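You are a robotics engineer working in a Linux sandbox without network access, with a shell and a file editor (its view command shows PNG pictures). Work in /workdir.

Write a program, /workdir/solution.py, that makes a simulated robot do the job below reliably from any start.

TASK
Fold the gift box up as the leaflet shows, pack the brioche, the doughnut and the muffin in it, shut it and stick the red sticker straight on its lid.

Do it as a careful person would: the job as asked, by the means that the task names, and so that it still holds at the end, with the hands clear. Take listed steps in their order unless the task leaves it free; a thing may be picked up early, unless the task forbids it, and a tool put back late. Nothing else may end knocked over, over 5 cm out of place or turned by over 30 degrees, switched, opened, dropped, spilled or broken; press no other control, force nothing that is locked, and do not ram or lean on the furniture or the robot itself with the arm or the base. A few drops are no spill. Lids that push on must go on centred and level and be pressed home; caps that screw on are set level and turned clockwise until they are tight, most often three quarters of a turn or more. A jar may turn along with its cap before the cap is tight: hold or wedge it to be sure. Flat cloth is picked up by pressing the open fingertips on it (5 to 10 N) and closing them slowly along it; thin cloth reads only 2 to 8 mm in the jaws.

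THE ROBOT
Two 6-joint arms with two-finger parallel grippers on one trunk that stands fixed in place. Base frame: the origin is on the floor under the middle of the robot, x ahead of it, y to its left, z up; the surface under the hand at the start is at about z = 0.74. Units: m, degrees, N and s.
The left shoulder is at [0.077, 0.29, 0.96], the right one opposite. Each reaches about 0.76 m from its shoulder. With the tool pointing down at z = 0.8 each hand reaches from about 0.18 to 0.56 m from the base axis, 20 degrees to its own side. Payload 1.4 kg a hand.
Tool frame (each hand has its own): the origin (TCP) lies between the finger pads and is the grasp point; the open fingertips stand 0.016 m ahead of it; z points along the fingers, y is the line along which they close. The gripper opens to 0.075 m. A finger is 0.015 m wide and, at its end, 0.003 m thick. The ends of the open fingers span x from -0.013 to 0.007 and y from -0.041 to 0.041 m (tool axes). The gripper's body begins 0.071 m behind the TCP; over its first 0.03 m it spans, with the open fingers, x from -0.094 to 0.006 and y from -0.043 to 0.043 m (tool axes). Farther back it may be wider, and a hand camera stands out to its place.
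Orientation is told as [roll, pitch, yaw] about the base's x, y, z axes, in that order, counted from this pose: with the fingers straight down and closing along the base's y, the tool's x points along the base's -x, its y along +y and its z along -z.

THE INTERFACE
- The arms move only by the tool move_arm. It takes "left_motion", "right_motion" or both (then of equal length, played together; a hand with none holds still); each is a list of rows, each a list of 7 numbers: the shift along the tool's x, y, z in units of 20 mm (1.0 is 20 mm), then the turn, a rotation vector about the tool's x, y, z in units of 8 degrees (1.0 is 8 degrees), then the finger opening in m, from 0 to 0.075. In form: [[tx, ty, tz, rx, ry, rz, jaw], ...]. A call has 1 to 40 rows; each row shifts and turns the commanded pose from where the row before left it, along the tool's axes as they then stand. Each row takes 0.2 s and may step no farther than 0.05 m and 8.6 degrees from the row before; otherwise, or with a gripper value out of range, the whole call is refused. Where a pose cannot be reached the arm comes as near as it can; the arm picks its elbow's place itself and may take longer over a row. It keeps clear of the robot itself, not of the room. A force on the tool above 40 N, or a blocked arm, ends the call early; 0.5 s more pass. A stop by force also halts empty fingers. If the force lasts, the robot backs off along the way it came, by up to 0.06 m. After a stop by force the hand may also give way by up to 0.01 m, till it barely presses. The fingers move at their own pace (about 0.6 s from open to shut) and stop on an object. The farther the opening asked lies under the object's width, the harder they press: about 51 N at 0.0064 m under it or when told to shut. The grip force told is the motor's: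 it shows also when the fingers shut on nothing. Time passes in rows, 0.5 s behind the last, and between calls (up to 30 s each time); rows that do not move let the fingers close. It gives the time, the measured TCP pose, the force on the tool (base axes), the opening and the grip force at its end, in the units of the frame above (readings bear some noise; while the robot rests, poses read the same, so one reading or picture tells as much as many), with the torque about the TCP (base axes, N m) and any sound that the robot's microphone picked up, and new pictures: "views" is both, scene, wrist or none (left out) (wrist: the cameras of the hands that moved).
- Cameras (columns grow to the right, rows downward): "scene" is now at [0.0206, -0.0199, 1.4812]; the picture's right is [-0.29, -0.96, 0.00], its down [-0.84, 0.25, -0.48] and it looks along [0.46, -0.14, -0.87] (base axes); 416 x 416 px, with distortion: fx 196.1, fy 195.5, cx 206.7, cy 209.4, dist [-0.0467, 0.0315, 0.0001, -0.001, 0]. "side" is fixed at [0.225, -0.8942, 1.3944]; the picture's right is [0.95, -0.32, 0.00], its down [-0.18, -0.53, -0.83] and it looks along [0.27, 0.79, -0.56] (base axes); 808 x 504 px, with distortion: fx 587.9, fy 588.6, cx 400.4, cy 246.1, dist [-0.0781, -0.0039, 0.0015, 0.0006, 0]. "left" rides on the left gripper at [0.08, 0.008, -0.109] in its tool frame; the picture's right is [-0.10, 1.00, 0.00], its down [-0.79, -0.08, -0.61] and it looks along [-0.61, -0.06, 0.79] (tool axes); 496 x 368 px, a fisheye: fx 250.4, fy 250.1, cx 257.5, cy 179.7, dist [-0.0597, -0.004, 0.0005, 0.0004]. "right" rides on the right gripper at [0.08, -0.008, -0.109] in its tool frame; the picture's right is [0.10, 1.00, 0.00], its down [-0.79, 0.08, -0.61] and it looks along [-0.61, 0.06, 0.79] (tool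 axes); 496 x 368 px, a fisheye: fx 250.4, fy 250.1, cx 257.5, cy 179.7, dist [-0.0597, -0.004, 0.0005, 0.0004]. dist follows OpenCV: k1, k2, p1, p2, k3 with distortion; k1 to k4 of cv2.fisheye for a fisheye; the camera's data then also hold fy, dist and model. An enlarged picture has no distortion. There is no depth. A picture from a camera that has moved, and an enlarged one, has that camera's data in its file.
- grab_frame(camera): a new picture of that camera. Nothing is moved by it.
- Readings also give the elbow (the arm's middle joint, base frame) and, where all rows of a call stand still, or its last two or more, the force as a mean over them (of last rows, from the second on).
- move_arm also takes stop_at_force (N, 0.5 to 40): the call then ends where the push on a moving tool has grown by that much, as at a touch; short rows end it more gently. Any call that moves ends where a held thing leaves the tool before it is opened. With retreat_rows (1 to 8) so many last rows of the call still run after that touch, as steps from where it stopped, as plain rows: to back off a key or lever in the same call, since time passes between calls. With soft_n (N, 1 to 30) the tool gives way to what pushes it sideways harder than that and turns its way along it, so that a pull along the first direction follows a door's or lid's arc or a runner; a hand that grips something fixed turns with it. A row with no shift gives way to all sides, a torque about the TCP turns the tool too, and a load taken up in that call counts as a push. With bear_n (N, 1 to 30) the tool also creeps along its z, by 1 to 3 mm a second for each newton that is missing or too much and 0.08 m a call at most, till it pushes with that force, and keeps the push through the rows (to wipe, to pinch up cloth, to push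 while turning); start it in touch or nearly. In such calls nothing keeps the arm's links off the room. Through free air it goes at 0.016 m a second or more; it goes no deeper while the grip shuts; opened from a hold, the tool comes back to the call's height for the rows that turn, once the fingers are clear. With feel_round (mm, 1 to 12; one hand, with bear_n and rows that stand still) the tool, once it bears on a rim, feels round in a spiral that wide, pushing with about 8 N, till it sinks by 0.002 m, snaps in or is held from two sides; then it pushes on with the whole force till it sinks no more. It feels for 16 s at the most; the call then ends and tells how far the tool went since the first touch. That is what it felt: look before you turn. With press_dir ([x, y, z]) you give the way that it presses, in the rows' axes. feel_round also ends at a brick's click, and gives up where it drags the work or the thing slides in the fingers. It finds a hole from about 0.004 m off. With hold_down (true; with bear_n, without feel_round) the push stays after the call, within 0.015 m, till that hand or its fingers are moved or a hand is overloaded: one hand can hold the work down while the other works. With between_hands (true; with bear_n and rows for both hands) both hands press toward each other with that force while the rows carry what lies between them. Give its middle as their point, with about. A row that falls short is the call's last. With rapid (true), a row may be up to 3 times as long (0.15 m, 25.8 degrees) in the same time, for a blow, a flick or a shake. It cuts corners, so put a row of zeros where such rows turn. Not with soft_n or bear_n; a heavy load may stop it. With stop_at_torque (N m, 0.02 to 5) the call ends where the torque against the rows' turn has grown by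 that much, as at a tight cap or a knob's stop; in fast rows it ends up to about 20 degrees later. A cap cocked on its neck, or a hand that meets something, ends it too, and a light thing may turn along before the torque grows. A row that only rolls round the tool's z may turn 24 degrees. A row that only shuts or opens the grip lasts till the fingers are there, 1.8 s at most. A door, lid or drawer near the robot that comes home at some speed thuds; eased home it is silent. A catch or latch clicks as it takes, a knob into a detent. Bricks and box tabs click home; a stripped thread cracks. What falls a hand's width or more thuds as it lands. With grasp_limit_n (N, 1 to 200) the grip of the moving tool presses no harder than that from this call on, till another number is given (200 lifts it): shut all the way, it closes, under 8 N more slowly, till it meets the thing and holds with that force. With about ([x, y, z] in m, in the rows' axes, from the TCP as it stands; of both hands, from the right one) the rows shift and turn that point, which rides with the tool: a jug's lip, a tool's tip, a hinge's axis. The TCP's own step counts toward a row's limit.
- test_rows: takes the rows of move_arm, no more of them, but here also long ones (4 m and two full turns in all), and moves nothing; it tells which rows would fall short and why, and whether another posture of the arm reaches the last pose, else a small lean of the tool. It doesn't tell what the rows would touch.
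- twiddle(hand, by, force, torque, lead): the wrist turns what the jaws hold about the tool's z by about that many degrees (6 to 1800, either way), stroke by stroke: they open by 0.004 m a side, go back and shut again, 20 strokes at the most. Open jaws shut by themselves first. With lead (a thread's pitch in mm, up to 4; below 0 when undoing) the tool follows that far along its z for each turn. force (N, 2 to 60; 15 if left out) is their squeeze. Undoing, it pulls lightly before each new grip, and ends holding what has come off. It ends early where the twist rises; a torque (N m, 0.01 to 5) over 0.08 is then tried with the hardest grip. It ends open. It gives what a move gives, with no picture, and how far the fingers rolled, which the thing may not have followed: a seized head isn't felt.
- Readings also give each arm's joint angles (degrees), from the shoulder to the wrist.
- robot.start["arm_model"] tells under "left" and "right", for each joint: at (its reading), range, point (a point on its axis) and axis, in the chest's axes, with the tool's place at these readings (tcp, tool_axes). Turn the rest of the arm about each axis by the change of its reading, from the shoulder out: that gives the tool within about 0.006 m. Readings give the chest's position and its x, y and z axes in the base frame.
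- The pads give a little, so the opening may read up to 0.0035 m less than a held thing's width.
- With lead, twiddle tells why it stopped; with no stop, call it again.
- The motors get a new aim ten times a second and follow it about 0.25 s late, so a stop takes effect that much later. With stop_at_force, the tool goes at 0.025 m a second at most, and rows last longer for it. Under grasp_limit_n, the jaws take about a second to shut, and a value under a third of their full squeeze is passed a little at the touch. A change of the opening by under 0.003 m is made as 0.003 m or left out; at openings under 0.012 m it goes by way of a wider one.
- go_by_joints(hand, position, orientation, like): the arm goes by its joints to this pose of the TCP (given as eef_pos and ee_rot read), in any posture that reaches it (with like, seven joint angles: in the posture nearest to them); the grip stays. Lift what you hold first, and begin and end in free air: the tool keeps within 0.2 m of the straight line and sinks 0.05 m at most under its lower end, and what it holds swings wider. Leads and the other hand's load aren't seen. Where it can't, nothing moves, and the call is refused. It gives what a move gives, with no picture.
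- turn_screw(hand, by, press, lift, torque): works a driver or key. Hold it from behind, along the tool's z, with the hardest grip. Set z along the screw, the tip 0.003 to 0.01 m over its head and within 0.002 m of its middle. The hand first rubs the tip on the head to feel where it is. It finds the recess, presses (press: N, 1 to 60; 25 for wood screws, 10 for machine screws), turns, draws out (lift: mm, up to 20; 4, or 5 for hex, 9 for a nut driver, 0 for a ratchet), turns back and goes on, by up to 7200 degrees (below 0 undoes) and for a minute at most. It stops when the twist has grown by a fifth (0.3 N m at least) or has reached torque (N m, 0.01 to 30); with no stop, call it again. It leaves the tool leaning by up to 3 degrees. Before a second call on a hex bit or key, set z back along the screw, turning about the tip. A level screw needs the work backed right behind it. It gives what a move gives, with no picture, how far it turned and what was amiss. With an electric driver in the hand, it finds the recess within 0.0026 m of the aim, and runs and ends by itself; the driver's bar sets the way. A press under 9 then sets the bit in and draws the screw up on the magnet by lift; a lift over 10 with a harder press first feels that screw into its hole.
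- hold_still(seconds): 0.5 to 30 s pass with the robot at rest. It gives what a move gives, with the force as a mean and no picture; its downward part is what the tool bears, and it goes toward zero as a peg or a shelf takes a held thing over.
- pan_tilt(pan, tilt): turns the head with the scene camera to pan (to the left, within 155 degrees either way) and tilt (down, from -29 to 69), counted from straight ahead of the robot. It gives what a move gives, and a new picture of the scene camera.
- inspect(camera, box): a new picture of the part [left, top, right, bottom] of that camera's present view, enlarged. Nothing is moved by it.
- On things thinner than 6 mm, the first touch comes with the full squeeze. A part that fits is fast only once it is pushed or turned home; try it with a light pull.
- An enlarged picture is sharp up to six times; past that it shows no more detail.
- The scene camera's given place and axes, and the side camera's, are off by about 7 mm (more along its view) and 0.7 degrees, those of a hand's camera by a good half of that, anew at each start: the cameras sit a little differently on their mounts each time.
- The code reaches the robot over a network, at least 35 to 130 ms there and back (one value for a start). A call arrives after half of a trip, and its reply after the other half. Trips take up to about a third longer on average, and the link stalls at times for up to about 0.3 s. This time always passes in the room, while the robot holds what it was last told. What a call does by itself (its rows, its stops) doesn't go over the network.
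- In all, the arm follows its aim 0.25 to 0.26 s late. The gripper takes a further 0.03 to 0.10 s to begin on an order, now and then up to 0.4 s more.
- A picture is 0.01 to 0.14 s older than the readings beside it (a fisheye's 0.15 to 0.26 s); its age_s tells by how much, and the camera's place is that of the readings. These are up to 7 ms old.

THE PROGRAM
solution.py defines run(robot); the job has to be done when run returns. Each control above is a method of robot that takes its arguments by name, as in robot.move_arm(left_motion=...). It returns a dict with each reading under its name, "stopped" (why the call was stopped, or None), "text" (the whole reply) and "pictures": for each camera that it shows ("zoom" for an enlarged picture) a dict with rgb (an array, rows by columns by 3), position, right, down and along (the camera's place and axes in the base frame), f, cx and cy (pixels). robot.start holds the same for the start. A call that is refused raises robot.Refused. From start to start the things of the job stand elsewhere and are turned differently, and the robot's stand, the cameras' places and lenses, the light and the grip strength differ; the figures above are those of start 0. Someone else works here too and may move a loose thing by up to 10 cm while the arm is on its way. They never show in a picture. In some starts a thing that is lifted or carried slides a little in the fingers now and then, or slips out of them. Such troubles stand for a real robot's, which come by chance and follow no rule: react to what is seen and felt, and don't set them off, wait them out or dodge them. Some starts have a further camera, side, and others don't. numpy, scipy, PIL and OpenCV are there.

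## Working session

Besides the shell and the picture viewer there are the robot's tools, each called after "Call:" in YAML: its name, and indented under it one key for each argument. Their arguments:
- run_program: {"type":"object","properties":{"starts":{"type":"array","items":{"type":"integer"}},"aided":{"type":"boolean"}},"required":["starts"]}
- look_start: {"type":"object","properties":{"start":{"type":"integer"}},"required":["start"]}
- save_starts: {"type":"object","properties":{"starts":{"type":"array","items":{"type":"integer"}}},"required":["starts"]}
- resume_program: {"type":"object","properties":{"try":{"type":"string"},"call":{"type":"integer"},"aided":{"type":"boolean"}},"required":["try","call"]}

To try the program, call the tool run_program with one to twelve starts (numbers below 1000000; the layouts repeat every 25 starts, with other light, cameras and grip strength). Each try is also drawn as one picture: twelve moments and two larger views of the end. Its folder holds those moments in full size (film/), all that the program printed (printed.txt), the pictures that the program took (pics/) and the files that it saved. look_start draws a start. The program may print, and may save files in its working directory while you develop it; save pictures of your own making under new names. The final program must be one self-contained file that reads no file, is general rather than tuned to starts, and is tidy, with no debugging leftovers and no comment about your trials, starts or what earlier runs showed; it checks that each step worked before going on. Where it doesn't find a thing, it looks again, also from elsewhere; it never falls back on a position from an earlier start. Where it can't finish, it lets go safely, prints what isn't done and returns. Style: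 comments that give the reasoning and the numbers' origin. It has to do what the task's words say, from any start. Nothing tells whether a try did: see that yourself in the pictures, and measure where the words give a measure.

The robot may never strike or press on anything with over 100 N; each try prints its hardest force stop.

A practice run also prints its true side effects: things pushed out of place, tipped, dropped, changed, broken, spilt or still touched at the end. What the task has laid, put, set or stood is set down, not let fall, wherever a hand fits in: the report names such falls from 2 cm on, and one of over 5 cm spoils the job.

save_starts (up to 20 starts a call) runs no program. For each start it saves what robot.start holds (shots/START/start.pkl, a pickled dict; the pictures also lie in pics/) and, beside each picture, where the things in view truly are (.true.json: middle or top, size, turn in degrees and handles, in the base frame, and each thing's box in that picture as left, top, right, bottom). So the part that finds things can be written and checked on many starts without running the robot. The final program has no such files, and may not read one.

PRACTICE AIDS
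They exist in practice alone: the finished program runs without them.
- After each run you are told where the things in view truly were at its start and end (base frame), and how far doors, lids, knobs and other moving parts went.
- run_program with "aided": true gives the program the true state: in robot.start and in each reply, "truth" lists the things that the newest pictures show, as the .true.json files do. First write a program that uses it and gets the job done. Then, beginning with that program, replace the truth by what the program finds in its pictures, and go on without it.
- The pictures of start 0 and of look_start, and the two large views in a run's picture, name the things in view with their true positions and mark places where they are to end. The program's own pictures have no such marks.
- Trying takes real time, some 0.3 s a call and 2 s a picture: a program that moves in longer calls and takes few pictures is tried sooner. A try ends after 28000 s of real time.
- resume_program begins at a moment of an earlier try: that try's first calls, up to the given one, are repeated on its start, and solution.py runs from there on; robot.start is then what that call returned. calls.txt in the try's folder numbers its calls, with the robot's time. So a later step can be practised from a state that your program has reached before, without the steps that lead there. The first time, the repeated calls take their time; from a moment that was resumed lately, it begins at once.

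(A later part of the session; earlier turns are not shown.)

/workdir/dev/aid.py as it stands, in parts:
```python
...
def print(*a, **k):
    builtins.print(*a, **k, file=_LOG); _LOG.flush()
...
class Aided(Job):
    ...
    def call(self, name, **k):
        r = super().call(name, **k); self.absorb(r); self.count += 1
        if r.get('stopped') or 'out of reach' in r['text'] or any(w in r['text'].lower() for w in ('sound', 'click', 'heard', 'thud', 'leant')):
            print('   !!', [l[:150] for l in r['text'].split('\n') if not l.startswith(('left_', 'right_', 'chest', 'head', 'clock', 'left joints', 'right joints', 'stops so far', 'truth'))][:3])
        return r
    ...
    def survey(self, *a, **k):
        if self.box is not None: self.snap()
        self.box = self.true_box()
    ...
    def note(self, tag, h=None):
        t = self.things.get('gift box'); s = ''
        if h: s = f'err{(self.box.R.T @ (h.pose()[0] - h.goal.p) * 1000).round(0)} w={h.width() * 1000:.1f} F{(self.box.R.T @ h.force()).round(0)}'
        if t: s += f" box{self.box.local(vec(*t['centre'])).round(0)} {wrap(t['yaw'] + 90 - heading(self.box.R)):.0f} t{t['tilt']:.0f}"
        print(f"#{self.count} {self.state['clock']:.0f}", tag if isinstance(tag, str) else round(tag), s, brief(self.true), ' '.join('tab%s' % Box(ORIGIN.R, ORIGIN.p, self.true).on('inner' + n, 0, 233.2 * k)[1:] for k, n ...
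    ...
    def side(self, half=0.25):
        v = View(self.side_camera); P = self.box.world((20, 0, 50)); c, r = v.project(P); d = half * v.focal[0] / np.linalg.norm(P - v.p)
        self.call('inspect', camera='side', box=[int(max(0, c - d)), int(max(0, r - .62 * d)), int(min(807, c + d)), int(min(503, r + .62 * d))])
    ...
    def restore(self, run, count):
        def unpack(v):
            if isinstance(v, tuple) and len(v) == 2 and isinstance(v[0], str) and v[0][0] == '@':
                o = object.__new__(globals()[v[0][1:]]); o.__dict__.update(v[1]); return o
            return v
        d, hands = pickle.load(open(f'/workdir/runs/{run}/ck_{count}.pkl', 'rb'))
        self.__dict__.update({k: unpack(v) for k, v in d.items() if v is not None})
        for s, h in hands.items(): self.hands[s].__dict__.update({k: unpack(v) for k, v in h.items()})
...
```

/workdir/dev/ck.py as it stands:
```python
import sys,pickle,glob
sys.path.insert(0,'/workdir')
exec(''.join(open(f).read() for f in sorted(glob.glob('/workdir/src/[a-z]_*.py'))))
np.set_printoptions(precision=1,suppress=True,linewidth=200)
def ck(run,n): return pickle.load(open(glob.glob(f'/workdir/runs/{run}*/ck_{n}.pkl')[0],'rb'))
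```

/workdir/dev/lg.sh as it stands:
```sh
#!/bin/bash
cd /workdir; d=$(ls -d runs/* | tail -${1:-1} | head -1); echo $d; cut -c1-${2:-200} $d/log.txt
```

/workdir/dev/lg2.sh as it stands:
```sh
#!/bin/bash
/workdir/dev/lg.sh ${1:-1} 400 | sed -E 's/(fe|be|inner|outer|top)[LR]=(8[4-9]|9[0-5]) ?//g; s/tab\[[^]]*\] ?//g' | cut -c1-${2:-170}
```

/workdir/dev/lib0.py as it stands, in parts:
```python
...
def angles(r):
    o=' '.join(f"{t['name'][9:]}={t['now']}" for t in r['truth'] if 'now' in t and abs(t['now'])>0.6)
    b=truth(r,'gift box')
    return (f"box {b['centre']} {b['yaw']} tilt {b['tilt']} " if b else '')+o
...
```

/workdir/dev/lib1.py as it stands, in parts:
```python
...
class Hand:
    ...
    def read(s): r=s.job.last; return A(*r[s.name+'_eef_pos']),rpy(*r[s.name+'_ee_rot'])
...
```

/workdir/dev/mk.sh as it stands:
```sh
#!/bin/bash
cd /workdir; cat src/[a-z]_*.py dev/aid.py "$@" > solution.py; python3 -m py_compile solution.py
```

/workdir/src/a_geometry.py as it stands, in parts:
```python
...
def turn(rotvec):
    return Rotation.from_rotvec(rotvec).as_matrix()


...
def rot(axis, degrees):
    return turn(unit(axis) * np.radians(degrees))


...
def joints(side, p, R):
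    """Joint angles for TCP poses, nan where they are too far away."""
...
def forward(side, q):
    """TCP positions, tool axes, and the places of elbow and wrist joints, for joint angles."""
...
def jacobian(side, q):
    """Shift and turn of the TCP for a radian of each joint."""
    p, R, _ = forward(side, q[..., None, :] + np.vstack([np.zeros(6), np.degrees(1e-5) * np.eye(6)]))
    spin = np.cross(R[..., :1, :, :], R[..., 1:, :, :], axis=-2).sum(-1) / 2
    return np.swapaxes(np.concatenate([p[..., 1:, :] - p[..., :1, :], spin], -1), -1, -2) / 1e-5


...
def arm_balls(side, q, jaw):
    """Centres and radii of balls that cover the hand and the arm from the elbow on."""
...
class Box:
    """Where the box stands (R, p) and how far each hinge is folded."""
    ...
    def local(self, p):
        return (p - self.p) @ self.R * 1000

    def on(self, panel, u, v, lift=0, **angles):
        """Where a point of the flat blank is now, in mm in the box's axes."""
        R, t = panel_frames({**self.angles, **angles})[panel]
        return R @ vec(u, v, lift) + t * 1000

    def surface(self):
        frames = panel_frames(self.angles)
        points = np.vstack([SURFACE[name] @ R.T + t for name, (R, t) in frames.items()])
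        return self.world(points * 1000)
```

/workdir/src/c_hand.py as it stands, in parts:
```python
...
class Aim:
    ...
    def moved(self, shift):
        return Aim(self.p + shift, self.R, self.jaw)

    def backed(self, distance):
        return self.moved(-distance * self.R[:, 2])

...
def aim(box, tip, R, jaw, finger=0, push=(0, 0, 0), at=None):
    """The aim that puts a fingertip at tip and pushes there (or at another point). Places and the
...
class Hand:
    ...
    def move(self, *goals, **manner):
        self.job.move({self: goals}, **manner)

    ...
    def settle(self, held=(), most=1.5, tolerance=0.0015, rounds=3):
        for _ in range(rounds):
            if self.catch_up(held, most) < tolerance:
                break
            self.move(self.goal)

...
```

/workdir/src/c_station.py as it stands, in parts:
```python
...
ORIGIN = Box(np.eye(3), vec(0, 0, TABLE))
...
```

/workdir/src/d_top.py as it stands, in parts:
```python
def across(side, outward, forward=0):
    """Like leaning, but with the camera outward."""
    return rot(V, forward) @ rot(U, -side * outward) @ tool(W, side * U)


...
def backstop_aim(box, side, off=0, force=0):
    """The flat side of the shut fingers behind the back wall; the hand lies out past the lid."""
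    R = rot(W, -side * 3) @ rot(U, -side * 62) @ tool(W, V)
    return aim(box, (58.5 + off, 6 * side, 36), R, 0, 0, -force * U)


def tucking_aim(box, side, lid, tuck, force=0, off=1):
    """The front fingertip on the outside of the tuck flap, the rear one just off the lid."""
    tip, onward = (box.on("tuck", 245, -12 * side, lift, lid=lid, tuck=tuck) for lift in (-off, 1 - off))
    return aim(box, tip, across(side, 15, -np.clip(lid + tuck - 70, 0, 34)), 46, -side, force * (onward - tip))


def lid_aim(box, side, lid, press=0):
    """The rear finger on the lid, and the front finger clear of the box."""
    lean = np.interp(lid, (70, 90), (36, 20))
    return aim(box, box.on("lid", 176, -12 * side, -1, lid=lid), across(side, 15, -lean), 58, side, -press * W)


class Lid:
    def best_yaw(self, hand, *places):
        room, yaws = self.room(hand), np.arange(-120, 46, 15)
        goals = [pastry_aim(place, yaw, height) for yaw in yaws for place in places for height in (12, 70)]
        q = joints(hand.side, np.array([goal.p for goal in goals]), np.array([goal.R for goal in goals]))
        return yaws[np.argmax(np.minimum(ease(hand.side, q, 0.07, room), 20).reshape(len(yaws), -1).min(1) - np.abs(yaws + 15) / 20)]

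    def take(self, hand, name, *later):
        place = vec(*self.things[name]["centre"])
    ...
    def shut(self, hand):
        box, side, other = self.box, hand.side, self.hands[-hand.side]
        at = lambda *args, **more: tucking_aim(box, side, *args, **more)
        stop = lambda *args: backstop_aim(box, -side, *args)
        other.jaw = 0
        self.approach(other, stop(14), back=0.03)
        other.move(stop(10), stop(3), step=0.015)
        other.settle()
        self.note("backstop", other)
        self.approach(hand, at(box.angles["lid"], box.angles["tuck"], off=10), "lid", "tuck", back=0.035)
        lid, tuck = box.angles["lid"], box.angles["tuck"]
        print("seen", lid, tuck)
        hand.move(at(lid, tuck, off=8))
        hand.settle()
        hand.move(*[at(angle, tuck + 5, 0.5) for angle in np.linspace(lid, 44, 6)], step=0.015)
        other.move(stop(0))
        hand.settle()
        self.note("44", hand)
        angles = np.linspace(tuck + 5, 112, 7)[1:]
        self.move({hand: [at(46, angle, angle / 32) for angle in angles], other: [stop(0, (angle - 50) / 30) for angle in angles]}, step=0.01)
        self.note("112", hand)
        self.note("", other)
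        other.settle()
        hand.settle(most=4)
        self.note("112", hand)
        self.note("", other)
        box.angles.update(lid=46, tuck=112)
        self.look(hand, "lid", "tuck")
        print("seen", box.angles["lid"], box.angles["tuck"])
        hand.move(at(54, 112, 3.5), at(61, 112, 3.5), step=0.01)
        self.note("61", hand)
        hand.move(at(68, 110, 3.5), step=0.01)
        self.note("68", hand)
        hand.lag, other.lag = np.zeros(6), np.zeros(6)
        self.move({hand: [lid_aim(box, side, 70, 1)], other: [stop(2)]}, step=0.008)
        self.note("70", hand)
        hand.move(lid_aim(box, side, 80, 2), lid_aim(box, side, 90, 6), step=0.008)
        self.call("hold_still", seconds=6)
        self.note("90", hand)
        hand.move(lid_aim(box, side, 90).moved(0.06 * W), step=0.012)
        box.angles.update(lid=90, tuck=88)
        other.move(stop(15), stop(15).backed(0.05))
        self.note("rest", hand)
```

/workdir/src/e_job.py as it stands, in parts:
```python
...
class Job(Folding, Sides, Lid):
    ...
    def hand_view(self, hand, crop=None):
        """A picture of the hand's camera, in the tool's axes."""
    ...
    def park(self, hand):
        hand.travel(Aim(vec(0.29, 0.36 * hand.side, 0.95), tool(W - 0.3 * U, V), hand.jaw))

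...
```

Call:
resume_program:
  try: "046_start18"
  call: 478
  aided: true

```text
start 18: the program ran to its end; ended at 830 s after 45 calls; force stops 0; side effects: none; picture: runs/050_start18/film.png
truly, at the start (base frame, m): gift box middle [0.347, -0.084, 0.741], turned -59.0 degrees; brioche middle [0.295, 0.195, 0.757]; gift box inside top [0.35, -0.082, 0.742], turned -59.0 degrees; doughnut middle [0.386, 0.196, 0.758]; muffin middle [0.475, 0.192, 0.758]; red sticker middle [0.473, -0.453, 0.815], turned -110.0 degrees; gift box left back ear middle [0.343, 0.073, 0.741], turned to 0.0 degrees (shut 90.0, open 0.0); gift box left inner wall middle [0.241, 0.09, 0.741], turned to 0.0 degrees (shut 90.0, open 0.0); gift box left wall top middle [0.256, 0.065, 0.741], turned to 0.0 degrees (shut 90.0, open 0.0); cocoa bun packet middle [0.355, -0.74, 0.819], turned -90.0 degrees; gift box left outer wall middle [0.272, 0.039, 0.741], turned to 0.0 degrees (shut 90.0, open 0.0); gift box left lid wing middle [0.417, 0.108, 0.741], turned to 0.0 degrees (shut 90.0, open 0.0); label feeder middle [0.518, -0.469, 0.777], turned -110.0 degrees; sugared bun packet middle [0.445, -0.74, 0.819], turned -85.0 degrees; gift box left front ear middle [0.209, -0.009, 0.741], turned to -0.0 degrees (shut 90.0, open 0.0); gift box back wall middle [0.415, -0.043, 0.741], turned to -0.0 degrees (shut 90.0, open 0.0)
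truly, at the end (base frame, m): gift box middle [0.373, -0.24, 0.741], turned -118.0 degrees; brioche middle [0.343, -0.294, 0.759]; gift box inside top [0.377, -0.242, 0.742], turned -118.0 degrees; doughnut middle [0.375, -0.239, 0.76]; muffin middle [0.401, -0.188, 0.76]; red sticker middle [0.473, -0.453, 0.815], turned -110.0 degrees; gift box right lid wing middle [0.337, -0.34, 0.84], turned to 95.5 degrees (shut 90.0, open 0.0); gift box tuck flap middle [0.369, -0.237, 0.898], turned to 59.0 degrees (shut 90.0, open 0.0); gift box right wall top middle [0.319, -0.34, 0.797], turned to 85.2 degrees (shut 90.0, open 0.0); gift box lid middle [0.405, -0.257, 0.845], turned to 19.2 degrees (shut 90.0, open 0.0); gift box right outer wall middle [0.318, -0.342, 0.769], turned to 89.5 degrees (shut 90.0, open 0.0); gift box right inner wall middle [0.321, -0.337, 0.77], turned to 94.0 degrees (shut 90.0, open 0.0); gift box right front ear middle [0.293, -0.326, 0.768], turned to 89.5 degrees (shut 90.0, open 0.0); gift box front wall middle [0.327, -0.215, 0.769], turned to 89.5 degrees (shut 90.0, open 0.0); gift box back wall middle [0.419, -0.264, 0.769], turned to 89.7 degrees (shut 90.0, open 0.0); gift box left lid wing middle [0.437, -0.154, 0.84], turned to 95.1 degrees (shut 90.0, open 0.0)
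truly, parts that move: gift box left back ear turns from 90 (shut) to 0 (open) degrees: 0 at the start, 0 to 0 on the way, 0 at the end; gift box left inner wall turns from 90 (shut) to 0 (open) degrees: 0 at the start, 0 to 92 on the way, 91.9 at the end; gift box left wall top turns from 90 (shut) to 0 (open) degrees: 0 at the start, 0 to 88.2 on the way, 88.1 at the end; gift box left outer wall turns from 90 (shut) to 0 (open) degrees: 0 at the start, 0 to 89.6 on the way, 89.5 at the end; gift box left lid wing turns from 90 (shut) to 0 (open) degrees: 0 at the start, 0 to 95.2 on the way, 95.1 at the end; gift box left front ear turns from 90 (shut) to 0 (open) degrees: -0 at the start, -0 to 89.5 on the way, 89.5 at the end; gift box back wall turns from 90 (shut) to 0 (open) degrees: -0 at the start, -0 to 91.4 on the way, 89.7 at the end; gift box right lid wing turns from 90 (shut) to 0 (open) degrees: 95.6 at the start, 95.5 to 95.6 on the way, 95.5 at the end
```

```bash
cd /workdir; dev/lg2.sh
```

```text
runs/050_start18
4.259365204370256
#485 750 holding err[2. 1. 0.] w=1.2 F[ 0. -0. -0.] box[1. 0. 3.] 0 t2 front=89 back=90 tuck=45 wingL=95 wingR=96 
carried to [ 350. -110.  740.] -15.000000000000002
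#493 760 moved  box[0. 0. 1.] 0 t0 front=89 back=90 tuck=45 wingL=95 wingR=96 
#497 768 backstop err[1. 0. 1.] w=0.0 F[ 0. -1. -1.] box[0. 0. 1.] 0 t0 front=89 back=90 tuck=45 wingL=95 wingR=96 
seen 0.7549174148140774 45.196301931060844
#503 777 44 err[-0.  1. -1.] w=46.2 F[2. 2. 0.] box[0. 0. 1.] 0 t0 front=89 back=91 lid=42 tuck=60 wingL=95 wingR=96 
#504 779 112 err[ 1. -1.  5.] w=46.2 F[-2. -1.  2.] box[ 1. -1.  1.] 0 t0 front=89 back=91 lid=40 tuck=114 wingL=95 wingR=96 
#504 779  err[-2. -3.  3.] w=0.0 F[1. 0. 1.] box[ 1. -1.  1.] 0 t0 front=89 back=91 lid=40 tuck=114 wingL=95 wingR=96 
#509 783 112 err[ 0.  0. -0.] w=46.2 F[-2. -0.  0.] box[ 1. -1.  1.] 0 t0 front=89 back=91 lid=38 tuck=117 wingL=95 wingR=96 
#509 783  err[-1. -0.  0.] w=0.0 F[ 2. -0. -0.] box[ 1. -1.  1.] 0 t0 front=89 back=91 lid=38 tuck=117 wingL=95 wingR=96 
seen 39.093720139946356 114.54691743544943
#511 785 61 err[10.  2. 10.] w=46.0 F[-0. -1.  3.] box[ 1. -1.  1.] 0 t0 front=89 back=91 lid=38 tuck=119 wingL=95 wingR=96 
#512 786 68 err[12.  2. 13.] w=46.0 F[-0. -2.  3.] box[ 1. -1.  1.] 0 t0 front=89 back=91 lid=43 tuck=122 wingL=95 wingR=96 
#513 788 70 err[ 8.  4. 11.] w=57.2 F[2. 0. 4.] box[-5.  1.  1.] -1 t0 front=89 back=91 lid=48 tuck=79 wingL=95 wingR=96 
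#515 797 90 err[27.  9. 23.] w=59.6 F[ 0. -0. 12.] box[-7.  5.  1.] -3 t0 front=90 back=91 lid=39 tuck=85 wingL=95 wingR=96 
   !! ['stopped in row 5 (right hand): the held thing left the tool; the commanded pose is now the measured one']
#518 800 rest err[-0. -2. -2.] w=58.0 F[-1.  1. -0.] box[-45.  -9.   1.] -2 t0 front=90 back=91 lid=25 tuck=68 wingL=95 wingR=96 
#523 830 end  box[0. 0. 1.] 0 t0 front=90 back=90 lid=19 tuck=59 wingL=95 wingR=96 
```

View /workdir/runs/050_start18/film.png

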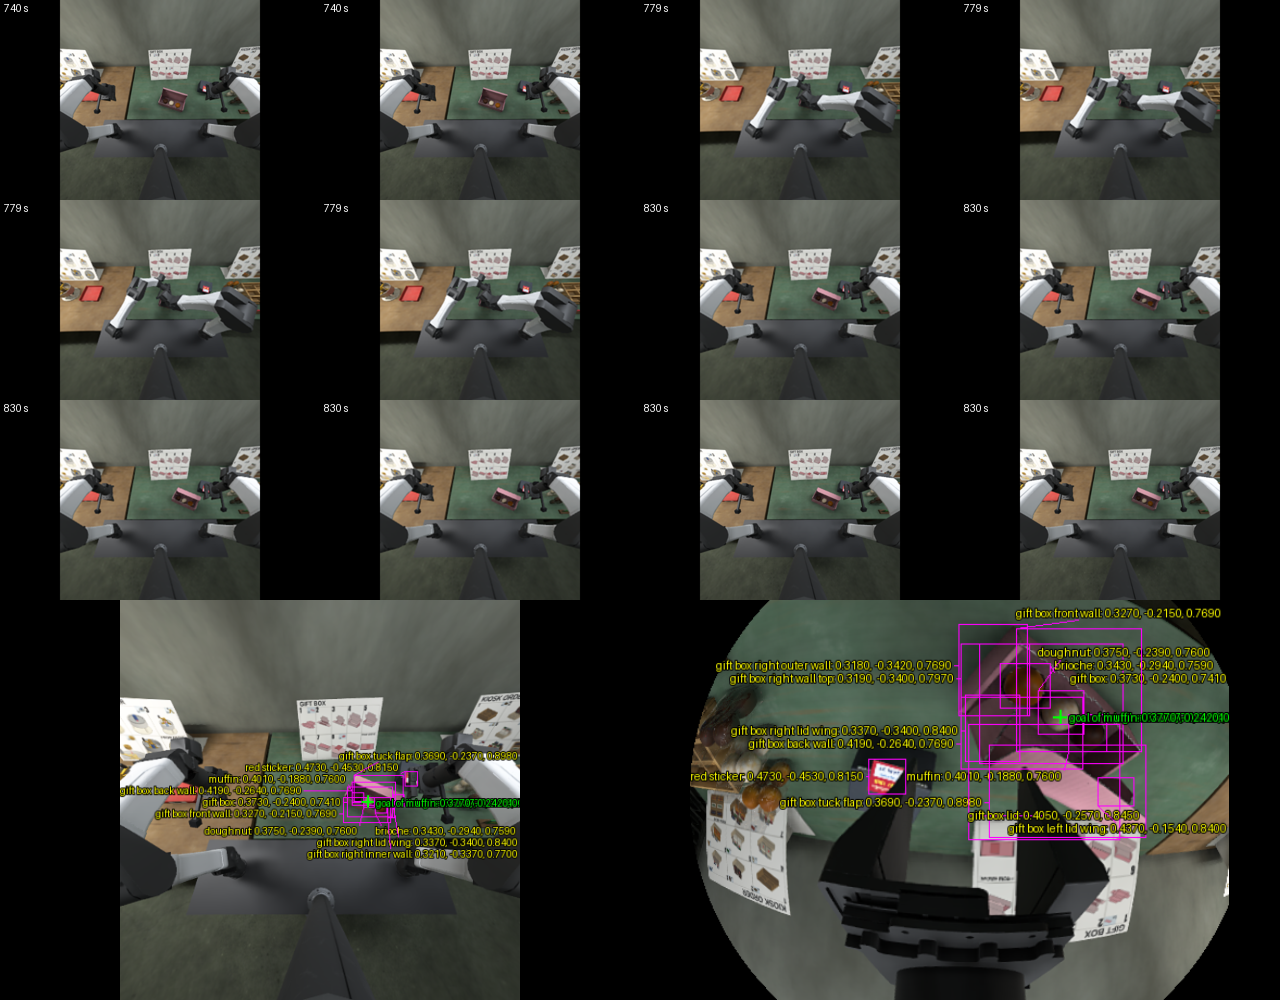

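```bash
cd /workdir; ls runs/050_start18/pics runs/050_start18/film; tail -48 runs/050_start18/calls.txt | cut -c1-120
```

```text
runs/050_start18/film:
00_740s.png
01_740s.png
02_779s.png
03_779s.png
04_779s.png
05_779s.png
06_830s.png
07_830s.png
08_830s.png
09_830s.png
10_830s.png
11_830s.png

runs/050_start18/pics:
534_zoom.json
534_zoom.png
536_right.json
536_right.png
548_zoom.json
548_zoom.png
551_left.json
551_left.png
555_right.json
555_right.png
567_right.json
567_right.png
578_zoom.json
578_zoom.png
579_zoom.json
579_zoom.png
476 735.7 s move_arm
477 740.0 s move_arm
478 740.0 s inspect
479 745.3 s move_arm
480 745.4 s grab_frame
481 746.6 s move_arm
482 747.4 s move_arm
483 748.2 s move_arm
484 749.1 s move_arm
485 750.1 s move_arm
486 751.3 s move_arm
487 752.1 s move_arm
488 753.1 s move_arm
489 754.2 s move_arm
490 755.2 s move_arm
491 759.1 s move_arm
492 759.2 s inspect
493 760.2 s move_arm
494 765.6 s move_arm
495 765.7 s grab_frame
496 767.2 s move_arm
497 768.0 s move_arm
498 771.3 s move_arm
499 771.4 s grab_frame
500 772.5 s move_arm
501 775.4 s move_arm
502 776.2 s move_arm
503 777.0 s move_arm
504 779.0 s move_arm
505 779.9 s move_arm
506 780.8 s move_arm
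507 781.6 s move_arm
508 782.4 s move_arm
509 783.2 s move_arm
510 783.3 s grab_frame
511 784.9 s move_arm
512 785.9 s move_arm
513 787.9 s move_arm
514 790.0 s move_arm
515 796.6 s hold_still
516 798.1 s move_arm
517 799.3 s move_arm
518 800.5 s move_arm
519 804.8 s move_arm
520 809.4 s move_arm
521 809.5 s inspect
522 809.6 s inspect
523 830.2 s hold_still
```

View /workdir/runs/050_start18/pics/567_right.png

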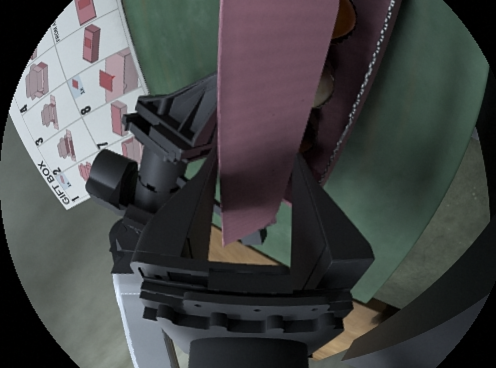

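```bash
cd /workdir; cat > dev/t2.py <<'EOF'
exec(open('/workdir/dev/ck.py').read())
for n in (503,509,511,512,513,515):
    d,h=ck('050',n); b=d['box'][1]; box=Box(b['R'],b['p'],{**b['angles'],**d['true']})
    st=d['state']; A={}
    for s,nm in((1,'left'),(-1,'right')):
        q=np.delete(st[nm+'_joint angles'],2); p,R,_=forward(s,q); tw=np.hstack([jacobian(s,q),np.eye(6)])@h[s]['error']
        A[s]=arm_balls(s,joints(s,p+tw[:3],turn(tw[3:])@R),st[nm+'_gripper_width'])
    g=np.linalg.norm(A[1][0][:,None]-A[-1][0],axis=-1)-A[1][1][:,None]-A[-1][1]
    c=(cKDTree(box.surface()).query(A[-1][0])[0]-A[-1][1])*1000
    print(n,round(g.min()*1000),np.unravel_index(g.argmin(),g.shape),c.round(0)[:30],box.local(A[-1][0][:2]))
EOF
python3 dev/t2.py
```

```text
503 78 (np.int64(36), np.int64(12)) [ 19.   5.  25.  14.  37.  26.  57.  46.  60.  49.  77.  66.  91.  80.  78.  67.  95.  91.  86. 104.  99.  95. 113. 108. 103. 112. 136. 160. 124. 118.] [[-12.   11.2 151.5]
 [-57.7  11.1 130.9]]
509 74 (np.int64(30), np.int64(13)) [  2.   3.   1.  10.   5.  21.  24.  40.  27.  42.  44.  58.  58.  70.  45.  59.  62.  63.  72.  71.  72.  80.  80.  80.  88.  84. 108. 133.  96.  90.] [[  2.9  11.  125.8]
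 [-38.5  10.8  97.5]]
511 63 (np.int64(30), np.int64(13)) [ -4.   1.  -5.   3.  -6.  14.  11.  33.  14.  35.  31.  51.  45.  62.  32.  52.  50.  53.  65.  59.  61.  72.  67.  69.  79.  74.  97. 122.  86.  80.] [[  5.1  12.3 113.2]
 [-34.9  12.7  83.2]]
512 59 (np.int64(30), np.int64(13)) [ -4.   2.  -5.   3.  -5.  13.   7.  30.  10.  32.  27.  47.  41.  58.  28.  48.  45.  47.  59.  54.  56.  66.  62.  64.  74.  68.  92. 117.  81.  74.] [[  4.4  12.1 105. ]
 [-35.1  12.7  74.4]]
513 57 (np.int64(30), np.int64(12)) [ -0.  -0.  -5.   7.  -7.   0.   8.  10.  10.  12.  28.  28.  41.  41.  28.  30.  46.  46.  46.  55.  54.  54.  63.  63.  63.  67.  92. 117.  80.  73.] [[ -5.1  14.1  99. ]
 [-52.3  15.1  60.1]]
515 49 (np.int64(30), np.int64(12)) [  3.   5.  -3.   7. -10.   9.  -6.   3.  -4.   4.  11.  18.  25.  31.  11.  19.  28.  30.  33.  36.  39.  42.  46.  48.  51.  52.  76. 101.  64.  57.] [[ 11.5  19.5  91.2]
 [-44.1  20.8  60.3]]
```

```bash
cd /workdir; python3 - <<'EOF'
s=open('src/d_top.py').read()
s=s.replace("(58.5 + off, 6 * side, 36)","(58.5 + off, 42 * side, 36)").replace('box.on("tuck", 245, -12 * side, lift,','box.on("tuck", 245, -35 * side, lift,').replace('box.on("lid", 176, -12 * side, -1, lid=lid)','box.on("lid", 176, -35 * side, -1, lid=lid)')
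open('src/d_top.py','w').write(s)
EOF
cat > dev/t1.py <<'EOF'
exec(open('/workdir/dev/ck.py').read())
d,h=ck('050',493)
b=d['box'][1]; box=Box(b['R'],b['p'],b['angles'])
def gap(s,a,t,c):
    A=arm_balls(s,joints(s,a.p,a.R),a.jaw);B=arm_balls(t,joints(t,c.p,c.R),c.jaw)
    return (np.linalg.norm(A[0][:,None]-B[0],axis=-1)-A[1][:,None]-B[1]).min()*1000
for dv in (-36,0):
  st=backstop_aim(box,1).moved(box.R[:,1]*dv/1000); A=arm_balls(1,joints(1,st.p,st.R),0)
  print(dv,joints(1,st.p,st.R),[round(((cKDTree(Box(box.R,box.p,{**box.angles,'lid':l,'tuck':100}).surface()).query(A[0])[0]-A[1])*1000)[25:].min()) for l in range(0,91,10)])
for a in [tucking_aim(box,-1,0,45,off=10).backed(.035)]+[tucking_aim(box,-1,l,t) for l,t in((0,45),(20,50),(44,50),(46,80),(46,112),(68,110))]+[lid_aim(box,-1,l) for l in(70,90)]+[lid_aim(box,-1,90).moved(.06*W)]:
    print(round(gap(1,st,-1,a)),joints(-1,a.p,a.R))
EOF
python3 dev/t1.py; cat > dev/e25.py <<'EOF'
def experiment(j, L, R):
    j.restore('050_start18', 493)
    j.shut(R); j.park(R); j.park(L); j.side(); j.survey(); j.call('hold_still', seconds=20); j.note('end')
EOF
dev/mk.sh dev/e25.py
```

```text
-36 [32.5 69.9 62.9 22.  31.2 28.8] [9, 9, 8, 5, 4, 2, 1, 6, 16, 24]
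0 [28.6 68.9 64.3 27.8 29.8 21.8] [41, 45, 42, 41, 40, 38, 37, 39, 44, 46]
106 [ 29.5  26.3  71.1  72.   79.4 -44.5]
82 [ 31.1  26.4  80.1  62.6  79.7 -43. ]
73 [ 35.8  20.1  93.3  54.8  80.6 -38.2]
84 [ 52.6   7.6 120.7  27.9 105.3 -28.9]
89 [ 57.3   8.9 128.4  15.6 115.8 -28.7]
82 [ 54.6  11.4 129.   11.3 114.6 -31.3]
63 [ 56.2  16.6 132.6   3.2 115.3 -29.7]
62 [ 59.   18.  134.5   0.1 118.3 -28. ]
49 [ 52.3  19.2 129.    9.9 101.8 -27.6]
85 [ 52.3  10.7 123.2  24.2 101.8 -27.6]
```

Call:
resume_program:
  try: "050_start18"
  call: 493
  aided: true

```text
start 18: the program ran to its end; ended at 786 s after 19 calls; force stops 0; side effects: gift box lid is still touched; gift box flap is still touched; picture: runs/051_start18/film.png
truly, at the start (base frame, m): gift box middle [0.347, -0.084, 0.741], turned -59.0 degrees; brioche middle [0.295, 0.195, 0.757]; gift box inside top [0.35, -0.082, 0.742], turned -59.0 degrees; doughnut middle [0.386, 0.196, 0.758]; muffin middle [0.475, 0.192, 0.758]; red sticker middle [0.473, -0.453, 0.815], turned -110.0 degrees; gift box left back ear middle [0.343, 0.073, 0.741], turned to 0.0 degrees (shut 90.0, open 0.0); gift box left inner wall middle [0.241, 0.09, 0.741], turned to 0.0 degrees (shut 90.0, open 0.0); gift box left wall top middle [0.256, 0.065, 0.741], turned to 0.0 degrees (shut 90.0, open 0.0); cocoa bun packet middle [0.355, -0.74, 0.819], turned -90.0 degrees; gift box left outer wall middle [0.272, 0.039, 0.741], turned to 0.0 degrees (shut 90.0, open 0.0); gift box left lid wing middle [0.417, 0.108, 0.741], turned to 0.0 degrees (shut 90.0, open 0.0); label feeder middle [0.518, -0.469, 0.777], turned -110.0 degrees; sugared bun packet middle [0.445, -0.74, 0.819], turned -85.0 degrees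; gift box left front ear middle [0.209, -0.009, 0.741], turned to -0.0 degrees (shut 90.0, open 0.0); gift box back wall middle [0.415, -0.043, 0.741], turned to -0.0 degrees (shut 90.0, open 0.0)
truly, at the end (base frame, m): gift box middle [0.348, -0.11, 0.741], turned -106.0 degrees; brioche middle [0.33, -0.169, 0.759]; doughnut middle [0.35, -0.108, 0.76]; muffin middle [0.364, -0.054, 0.76]; red sticker middle [0.473, -0.453, 0.815], turned -110.0 degrees; gift box tuck flap middle [0.323, -0.103, 0.87], turned to 85.5 degrees (shut 90.0, open 0.0); gift box back wall middle [0.398, -0.123, 0.769], turned to 91.4 degrees (shut 90.0, open 0.0); gift box lid middle [0.371, -0.116, 0.84], turned to 31.4 degrees (shut 90.0, open 0.0); gift box left lid wing middle [0.382, -0.009, 0.83], turned to 95.2 degrees (shut 90.0, open 0.0); gift box left inner wall middle [0.378, -0.002, 0.77], turned to 92.0 degrees (shut 90.0, open 0.0); gift box left wall top middle [0.379, 0.0, 0.797], turned to 88.2 degrees (shut 90.0, open 0.0); gift box left outer wall middle [0.38, 0.002, 0.769], turned to 89.6 degrees (shut 90.0, open 0.0); gift box front wall middle [0.298, -0.096, 0.769], turned to 89.4 degrees (shut 90.0, open 0.0); gift box right lid wing middle [0.325, -0.213, 0.83], turned to 95.6 degrees (shut 90.0, open 0.0); gift box right wall top middle [0.318, -0.219, 0.797], turned to 85.2 degrees (shut 90.0, open 0.0); gift box right back ear middle [0.346, -0.227, 0.767], turned to 89.5 degrees (shut 90.0, open 0.0)
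truly, parts that move: gift box left back ear turns from 90 (shut) to 0 (open) degrees: 0 at the start, 0 to 0 on the way, 0 at the end; gift box left inner wall turns from 90 (shut) to 0 (open) degrees: 0 at the start, 0 to 92 on the way, 92 at the end; gift box left wall top turns from 90 (shut) to 0 (open) degrees: 0 at the start, 0 to 88.2 on the way, 88.2 at the end; gift box left outer wall turns from 90 (shut) to 0 (open) degrees: 0 at the start, 0 to 89.6 on the way, 89.6 at the end; gift box left lid wing turns from 90 (shut) to 0 (open) degrees: 0 at the start, 0 to 95.2 on the way, 95.2 at the end; gift box left front ear turns from 90 (shut) to 0 (open) degrees: -0 at the start, -0 to -0 on the way, -0 at the end; gift box back wall turns from 90 (shut) to 0 (open) degrees: -0 at the start, -0 to 91.4 on the way, 91.4 at the end; gift box right lid wing turns from 90 (shut) to 0 (open) degrees: 95.6 at the start, 95.6 to 95.6 on the way, 95.6 at the end
```

```bash
cd /workdir; dev/lg2.sh
```

```text
runs/051_start18
   look left share 0.85 d [-0.2  6.3  1.1] [ 0.2 -1.1  0.6] sd [0.5 0.5 0.4] outerL=4
#498 769 backstop err[-0.  0.  1.] w=0.0 F[-1. -0. -1.] box[0. 0. 1.] 0 t0 front=89 back=90 tuck=45 wingL=95 wingR=96 
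seen 1.4328517423851617 44.18432152066556
#504 778 44 err[-0.  1. -1.] w=46.2 F[1. 0. 1.] box[0. 0. 1.] 0 t0 front=89 back=91 lid=43 tuck=60 wingL=95 wingR=96 
#505 780 112 err[ 1. -1.  5.] w=46.2 F[-2.  1.  2.] box[ 1. -1.  1.] 0 t0 front=89 back=91 lid=40 tuck=114 wingL=95 wingR=96 
#505 780  err[-3. -1.  2.] w=0.0 F[2. 0. 1.] box[ 1. -1.  1.] 0 t0 front=89 back=91 lid=40 tuck=114 wingL=95 wingR=96 
#511 785 112 err[5. 0. 2.] w=49.6 F[-0. -1.  1.] box[ 1. -1.  1.] -1 t0 front=89 back=91 lid=31 tuck=86 wingL=95 wingR=96 
#511 785  err[-1. -1. -3.] w=0.0 F[ 1. -0.  0.] box[ 1. -1.  1.] -1 t0 front=89 back=91 lid=31 tuck=86 wingL=95 wingR=96 
   look right share 0.00 d [ 1.8 -0.2 -0.1] [-0.1  0.   0.1] sd [2.  3.7 3.6] lid=12 tuck=22
^^^
  File "solution.py", line 1463, in experiment
    j.shut(R); j.park(R); j.park(L); j.side(); j.survey(); j.call('hold_still', seconds=20); j.note('end')
    ~~~~~~^^^
  File "solution.py", line 1233, in shut
    self.look(hand, "lid", "tuck")
    ~~~~~~~~~^^^^^^^^^^^^^^^^^^^^^
  File "solution.py", line 1362, in look
    raise Trouble(f"the {hand.name} camera does not find the box")
<run_path>.Trouble: the right camera does not find the box

#512 785 X  box[ 0. -1.  1.] -1 t0 front=89 back=91 lid=31 tuck=86 wingL=95 wingR=96 
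```

```bash
cd /workdir; python3 - <<'EOF'
s=open('src/d_top.py').read()
s=s.replace('box.on("tuck", 245, -35 * side, lift,','box.on("tuck", 242, -35 * side, lift,')
s=s.replace("across(side, 15, -np.clip(lid + tuck - 70, 0, 34)), 46, -side, force * (onward - tip))","across(side, 15, -np.clip(lid - 32, 0, 36)), np.interp(tuck, (60, 105), (50, 37)), -side,\n               force * (onward - tip))")
a=s.index("        other.settle()\n        hand.settle(most=4)")
b=s.index("        box.angles.update(lid=46")
s=s[:a]+s[b:]
s=s.replace("hand.move(at(68, 110, 3.5), step=0.01)","hand.move(at(70, 110, 3.5), step=0.01)").replace("lid_aim(box, side, 70, 1)","lid_aim(box, side, 72, 1)")
open('src/d_top.py','w').write(s)
EOF
dev/mk.sh dev/e25.py
```

```text
(no output)
```

Call:
resume_program:
  try: "050_start18"
  call: 493
  aided: true

```text
start 18: the program ran to its end; ended at 826 s after 28 calls; force stops 0; side effects: none; picture: runs/052_start18/film.png
truly, at the start (base frame, m): gift box middle [0.347, -0.084, 0.741], turned -59.0 degrees; brioche middle [0.295, 0.195, 0.757]; gift box inside top [0.35, -0.082, 0.742], turned -59.0 degrees; doughnut middle [0.386, 0.196, 0.758]; muffin middle [0.475, 0.192, 0.758]; red sticker middle [0.473, -0.453, 0.815], turned -110.0 degrees; gift box left back ear middle [0.343, 0.073, 0.741], turned to 0.0 degrees (shut 90.0, open 0.0); gift box left inner wall middle [0.241, 0.09, 0.741], turned to 0.0 degrees (shut 90.0, open 0.0); gift box left wall top middle [0.256, 0.065, 0.741], turned to 0.0 degrees (shut 90.0, open 0.0); cocoa bun packet middle [0.355, -0.74, 0.819], turned -90.0 degrees; gift box left outer wall middle [0.272, 0.039, 0.741], turned to 0.0 degrees (shut 90.0, open 0.0); gift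 box left lid wing middle [0.417, 0.108, 0.741], turned to 0.0 degrees (shut 90.0, open 0.0); label feeder middle [0.518, -0.469, 0.777], turned -110.0 degrees; sugared bun packet middle [0.445, -0.74, 0.819], turned -85.0 degrees; gift box left front ear middle [0.209, -0.009, 0.741], turned to -0.0 degrees (shut 90.0, open 0.0); gift box back wall middle [0.415, -0.043, 0.741], turned to -0.0 degrees (shut 90.0, open 0.0)
truly, at the end (base frame, m): gift box middle [0.369, -0.181, 0.741], turned -97.0 degrees; brioche middle [0.36, -0.242, 0.759]; gift box inside top [0.373, -0.181, 0.742], turned -97.0 degrees; doughnut middle [0.37, -0.179, 0.76]; muffin middle [0.376, -0.123, 0.76]; red sticker middle [0.473, -0.453, 0.815], turned -110.0 degrees; gift box right lid wing middle [0.358, -0.286, 0.823], turned to 95.5 degrees (shut 90.0, open 0.0); gift box right wall top middle [0.355, -0.294, 0.797], turned to 85.2 degrees (shut 90.0, open 0.0); gift box right front ear middle [0.326, -0.29, 0.768], turned to 89.5 degrees (shut 90.0, open 0.0); gift box right outer wall middle [0.355, -0.296, 0.769], turned to 89.5 degrees (shut 90.0, open 0.0); gift box right inner wall middle [0.356, -0.291, 0.77], turned to 94.0 degrees (shut 90.0, open 0.0); gift box tuck flap middle [0.33, -0.176, 0.867], turned to 64.6 degrees (shut 90.0, open 0.0); gift box right back ear middle [0.384, -0.297, 0.767], turned to 89.5 degrees (shut 90.0, open 0.0); gift box lid middle [0.387, -0.183, 0.835], turned to 39.9 degrees (shut 90.0, open 0.0); gift box front wall middle [0.317, -0.174, 0.769], turned to 89.3 degrees (shut 90.0, open 0.0); gift box back wall middle [0.42, -0.187, 0.769], turned to 91.0 degrees (shut 90.0, open 0.0)
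truly, parts that move: gift box left back ear turns from 90 (shut) to 0 (open) degrees: 0 at the start, 0 to 0 on the way, 0 at the end; gift box left inner wall turns from 90 (shut) to 0 (open) degrees: 0 at the start, 0 to 92 on the way, 92 at the end; gift box left wall top turns from 90 (shut) to 0 (open) degrees: 0 at the start, 0 to 88.2 on the way, 88.1 at the end; gift box left outer wall turns from 90 (shut) to 0 (open) degrees: 0 at the start, 0 to 89.6 on the way, 89.6 at the end; gift box left lid wing turns from 90 (shut) to 0 (open) degrees: 0 at the start, 0 to 95.2 on the way, 95.1 at the end; gift box left front ear turns from 90 (shut) to 0 (open) degrees: -0 at the start, -0 to -0 on the way, -0 at the end; gift box back wall turns from 90 (shut) to 0 (open) degrees: -0 at the start, -0 to 91.4 on the way, 91 at the end; gift box right lid wing turns from 90 (shut) to 0 (open) degrees: 95.6 at the start, 95.5 to 95.6 on the way, 95.5 at the end
```

```bash
cd /workdir; dev/lg2.sh
```

```text
runs/052_start18
#497 768 backstop err[0. 1. 1.] w=0.0 F[-1.  0. -0.] box[0. 0. 1.] 0 t0 front=89 back=90 tuck=45 wingL=95 wingR=96 
seen 1.1193286360371033 44.40665743183961
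#507 780 44 err[0. 0. 1.] w=50.2 F[-0. -0.  1.] box[0. 0. 1.] 0 t0 front=89 back=91 lid=41 tuck=59 wingL=95 wingR=96 
#508 782 112 err[-1.  0.  1.] w=38.8 F[-2.  0.  2.] box[ 3. -0.  1.] -1 t0 front=89 back=91 lid=49 tuck=106 wingL=95 wingR=96 
#508 782  err[-0. -2.  4.] w=0.0 F[ 3.  0. -0.] box[ 3. -0.  1.] -1 t0 front=89 back=91 lid=49 tuck=106 wingL=95 wingR=96 
seen 50.785841747227664 106.11043680904213
#510 784 61 err[3. 2. 3.] w=38.6 F[-3.  1.  1.] box[ 3. -0.  1.] -1 t0 front=89 back=91 lid=57 tuck=119 wingL=95 wingR=96 
#511 785 68 err[6. 2. 7.] w=35.8 F[-3.  1.  2.] box[ 2. -1.  1.] -1 t0 front=89 back=91 lid=63 tuck=124 wingL=95 wingR=96 
#512 786 70 err[ 8.  3. 11.] w=58.0 F[ 1. -1.  5.] box[ 4. -1.  2.] -1 t1 front=88 back=91 lid=56 tuck=104 wingL=95 wingR=96 
#514 795 90 err[15.  3. 17.] w=56.8 F[ 1. -1. 13.] box[ 4. -1.  1.] -1 t0 front=86 back=91 lid=67 tuck=106 wingL=95 wingR=96 
#516 798 rest err[-1. -3. -5.] w=57.2 F[ 0. -0. -1.] box[-16. -14.   1.] 2 t0 front=89 back=91 lid=66 tuck=103 wingL=95 wingR=96 
#521 826 end  box[0. 0. 1.] 0 t0 front=89 back=91 lid=40 tuck=65 wingL=95 wingR=96 
```

```bash
cd /workdir; python3 - <<'EOF'
s=open('src/d_top.py').read()
a=s.index("def tucking_aim"); b=s.index("class Lid")
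s=s[:a]+'''def tucking_aim(box, side, lid, tuck, off=1):
    """The front fingertip on the outside of the tuck flap and the rear one on the lid. The forces
    are those of the two creases."""
    tip = box.on("tuck", 242, -35 * side, -off, lid=lid, tuck=tuck)
    push = np.interp(tuck, (45, 110), (0, 3.5)) * rot(V, -lid - tuck) @ -U + lid / 35 * rot(V, -lid) @ -U
    R = across(side, 15, -np.clip(lid - 32, 0, 36))
    return aim(box, tip, R, np.interp(tuck, (60, 105), (50, 37)), -side, push)


def lid_aim(box, side, lid, press=0):
    """The rear finger on the lid, and the front finger clear of the box."""
    return aim(box, box.on("lid", 180, -35 * side, -1, lid=lid), across(side, 15, -5), 60, side, -press * W)


'''+s[b:]
s=s.replace("at(angle, tuck + 5, 0.5)","at(angle, tuck + 10)").replace("np.linspace(tuck + 5, 112, 7)","np.linspace(tuck + 10, 112, 7)").replace("at(46, angle, angle / 32)","at(46, angle)").replace("at(54, 112, 3.5), at(61, 112, 3.5)","at(54, 112), at(61, 112)").replace("at(70, 110, 3.5)","at(70, 110)").replace("lid_aim(box, side, 72, 1)","lid_aim(box, side, 72, 2)").replace("lid_aim(box, side, 80, 2)","lid_aim(box, side, 80, 3)")
open('src/d_top.py','w').write(s)
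EOF
python3 - <<'EOF'
exec(open('/workdir/dev/ck.py').read())
for l,t in((0,45),(46,112),(68,110)): print(tucking_aim(Box(ORIGIN.R,ORIGIN.p,{'back':90}),-1,l,t).wrench[:3])
EOF
dev/mk.sh dev/e25.py
```

```text
[0. 0. 0.]
[ 2.3  0.  -2.3]
[ 2.8  0.  -1.9]
```

Call:
resume_program:
  try: "050_start18"
  call: 493
  aided: true

```text
start 18: the program ran to its end; ended at 830 s after 31 calls; force stops 0; side effects: none; picture: runs/053_start18/film.png
truly, at the start (base frame, m): gift box middle [0.347, -0.084, 0.741], turned -59.0 degrees; brioche middle [0.295, 0.195, 0.757]; gift box inside top [0.35, -0.082, 0.742], turned -59.0 degrees; doughnut middle [0.386, 0.196, 0.758]; muffin middle [0.475, 0.192, 0.758]; red sticker middle [0.473, -0.453, 0.815], turned -110.0 degrees; gift box left back ear middle [0.343, 0.073, 0.741], turned to 0.0 degrees (shut 90.0, open 0.0); gift box left inner wall middle [0.241, 0.09, 0.741], turned to 0.0 degrees (shut 90.0, open 0.0); gift box left wall top middle [0.256, 0.065, 0.741], turned to 0.0 degrees (shut 90.0, open 0.0); cocoa bun packet middle [0.355, -0.74, 0.819], turned -90.0 degrees; gift box left outer wall middle [0.272, 0.039, 0.741], turned to 0.0 degrees (shut 90.0, open 0.0); gift box left lid wing middle [0.417, 0.108, 0.741], turned to 0.0 degrees (shut 90.0, open 0.0); label feeder middle [0.518, -0.469, 0.777], turned -110.0 degrees; sugared bun packet middle [0.445, -0.74, 0.819], turned -85.0 degrees; gift box left front ear middle [0.209, -0.009, 0.741], turned to -0.0 degrees (shut 90.0, open 0.0); gift box back wall middle [0.415, -0.043, 0.741], turned to -0.0 degrees (shut 90.0, open 0.0)
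truly, at the end (base frame, m): gift box middle [0.326, -0.116, 0.741], turned -101.0 degrees; brioche middle [0.312, -0.177, 0.759]; doughnut middle [0.327, -0.114, 0.76]; muffin middle [0.337, -0.059, 0.76]; red sticker middle [0.473, -0.453, 0.815], turned -110.0 degrees; gift box right lid wing middle [0.301, -0.218, 0.81], turned to 95.5 degrees (shut 90.0, open 0.0); gift box right wall top middle [0.303, -0.227, 0.797], turned to 85.2 degrees (shut 90.0, open 0.0); gift box right outer wall middle [0.303, -0.23, 0.769], turned to 89.5 degrees (shut 90.0, open 0.0); gift box right inner wall middle [0.304, -0.224, 0.77], turned to 94.0 degrees (shut 90.0, open 0.0); gift box right back ear middle [0.332, -0.233, 0.767], turned to 89.5 degrees (shut 90.0, open 0.0); gift box right front ear middle [0.275, -0.221, 0.767], turned to 89.5 degrees (shut 90.0, open 0.0); gift box lid middle [0.335, -0.118, 0.826], turned to 53.6 degrees (shut 90.0, open 0.0); gift box tuck flap middle [0.273, -0.105, 0.843], turned to 65.5 degrees (shut 90.0, open 0.0); gift box back wall middle [0.376, -0.126, 0.769], turned to 91.3 degrees (shut 90.0, open 0.0); label feeder middle [0.518, -0.469, 0.777], turned -110.0 degrees; gift box front wall middle [0.275, -0.106, 0.769], turned to 90.9 degrees (shut 90.0, open 0.0)
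truly, parts that move: gift box left back ear turns from 90 (shut) to 0 (open) degrees: 0 at the start, 0 to 0 on the way, 0 at the end; gift box left inner wall turns from 90 (shut) to 0 (open) degrees: 0 at the start, 0 to 92 on the way, 92 at the end; gift box left wall top turns from 90 (shut) to 0 (open) degrees: 0 at the start, 0 to 88.2 on the way, 88.1 at the end; gift box left outer wall turns from 90 (shut) to 0 (open) degrees: 0 at the start, 0 to 89.6 on the way, 89.6 at the end; gift box left lid wing turns from 90 (shut) to 0 (open) degrees: 0 at the start, 0 to 95.2 on the way, 95.2 at the end; gift box left front ear turns from 90 (shut) to 0 (open) degrees: -0 at the start, -0 to 89.5 on the way, 89.5 at the end; gift box back wall turns from 90 (shut) to 0 (open) degrees: -0 at the start, -0 to 91.4 on the way, 91.3 at the end; gift box right lid wing turns from 90 (shut) to 0 (open) degrees: 95.6 at the start, 95.5 to 95.6 on the way, 95.5 at the end
```

```bash
cd /workdir; dev/lg2.sh
```

```text
runs/053_start18
   look left share 0.86 d [0.4 6.4 0.6] [ 0.1 -1.2  0.4] sd [0.6 0.5 0.4] outerL=4
#498 769 backstop err[-0.  1.  1.] w=0.0 F[ 1. -0. -1.] box[0. 0. 1.] 0 t0 front=89 back=90 tuck=45 wingL=95 wingR=96 
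seen 1.1044807433436898 44.68687442887916
#509 782 44 err[-1. -2. -1.] w=50.2 F[-1. -1.  2.] box[0. 0. 1.] 0 t0 front=89 back=91 lid=42 tuck=64 wingL=95 wingR=96 
#510 784 112 err[ 4. -2.  2.] w=38.0 F[-3. -0.  2.] box[ 1. -1.  1.] 0 t0 front=89 back=91 lid=46 tuck=120 wingL=95 wingR=96 
#510 784  err[-2. -1.  0.] w=0.0 F[ 5. -0. -1.] box[ 1. -1.  1.] 0 t0 front=89 back=91 lid=46 tuck=120 wingL=95 wingR=96 
seen 47.666491057049164 117.77671058707102
#512 786 61 err[16. -0. 10.] w=38.0 F[-1.  1.  1.] box[0. 0. 1.] 0 t0 front=89 back=91 lid=42 tuck=135 wingL=95 wingR=96 
#513 787 68 err[16.  1. 13.] w=35.2 F[-2. -0.  2.] box[0. 0. 1.] 0 t0 front=89 back=91 lid=52 tuck=138 wingL=95 wingR=96 
#514 789 70 err[25.  3. 17.] w=60.8 F[ 1. -3.  9.] box[0. 0. 1.] 0 t0 front=89 back=91 lid=36 tuck=103 wingL=95 wingR=96 
   !! ['stopped in row 4 (right hand): the held thing left the tool; the commanded pose is now the measured one']
#517 799 90 err[ 2. -1.  3.] w=59.6 F[ 1. -1.  8.] box[-11.  -5.   1.] 5 t0 front=91 back=91 lid=87 tuck=63 wingL=95 wingR=96 
#519 802 rest err[-3. -2. -4.] w=59.6 F[-1. -0.  0.] box[-19. -12.   1.] 4 t0 front=91 back=91 lid=54 tuck=66 wingL=95 wingR=96 
#524 830 end  box[0. 0. 1.] 0 t0 front=91 back=91 lid=54 tuck=66 wingL=95 wingR=96 
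```

```bash
cd /workdir; cat > dev/e26.py <<'EOF'
def experiment(j, L, R):
    j.restore('053_start18', 514)
    j.hand_view(R); j.hand_view(L); j.side(.16); j.note('now', R)
EOF
dev/mk.sh dev/e26.py
```

```text
(no output)
```

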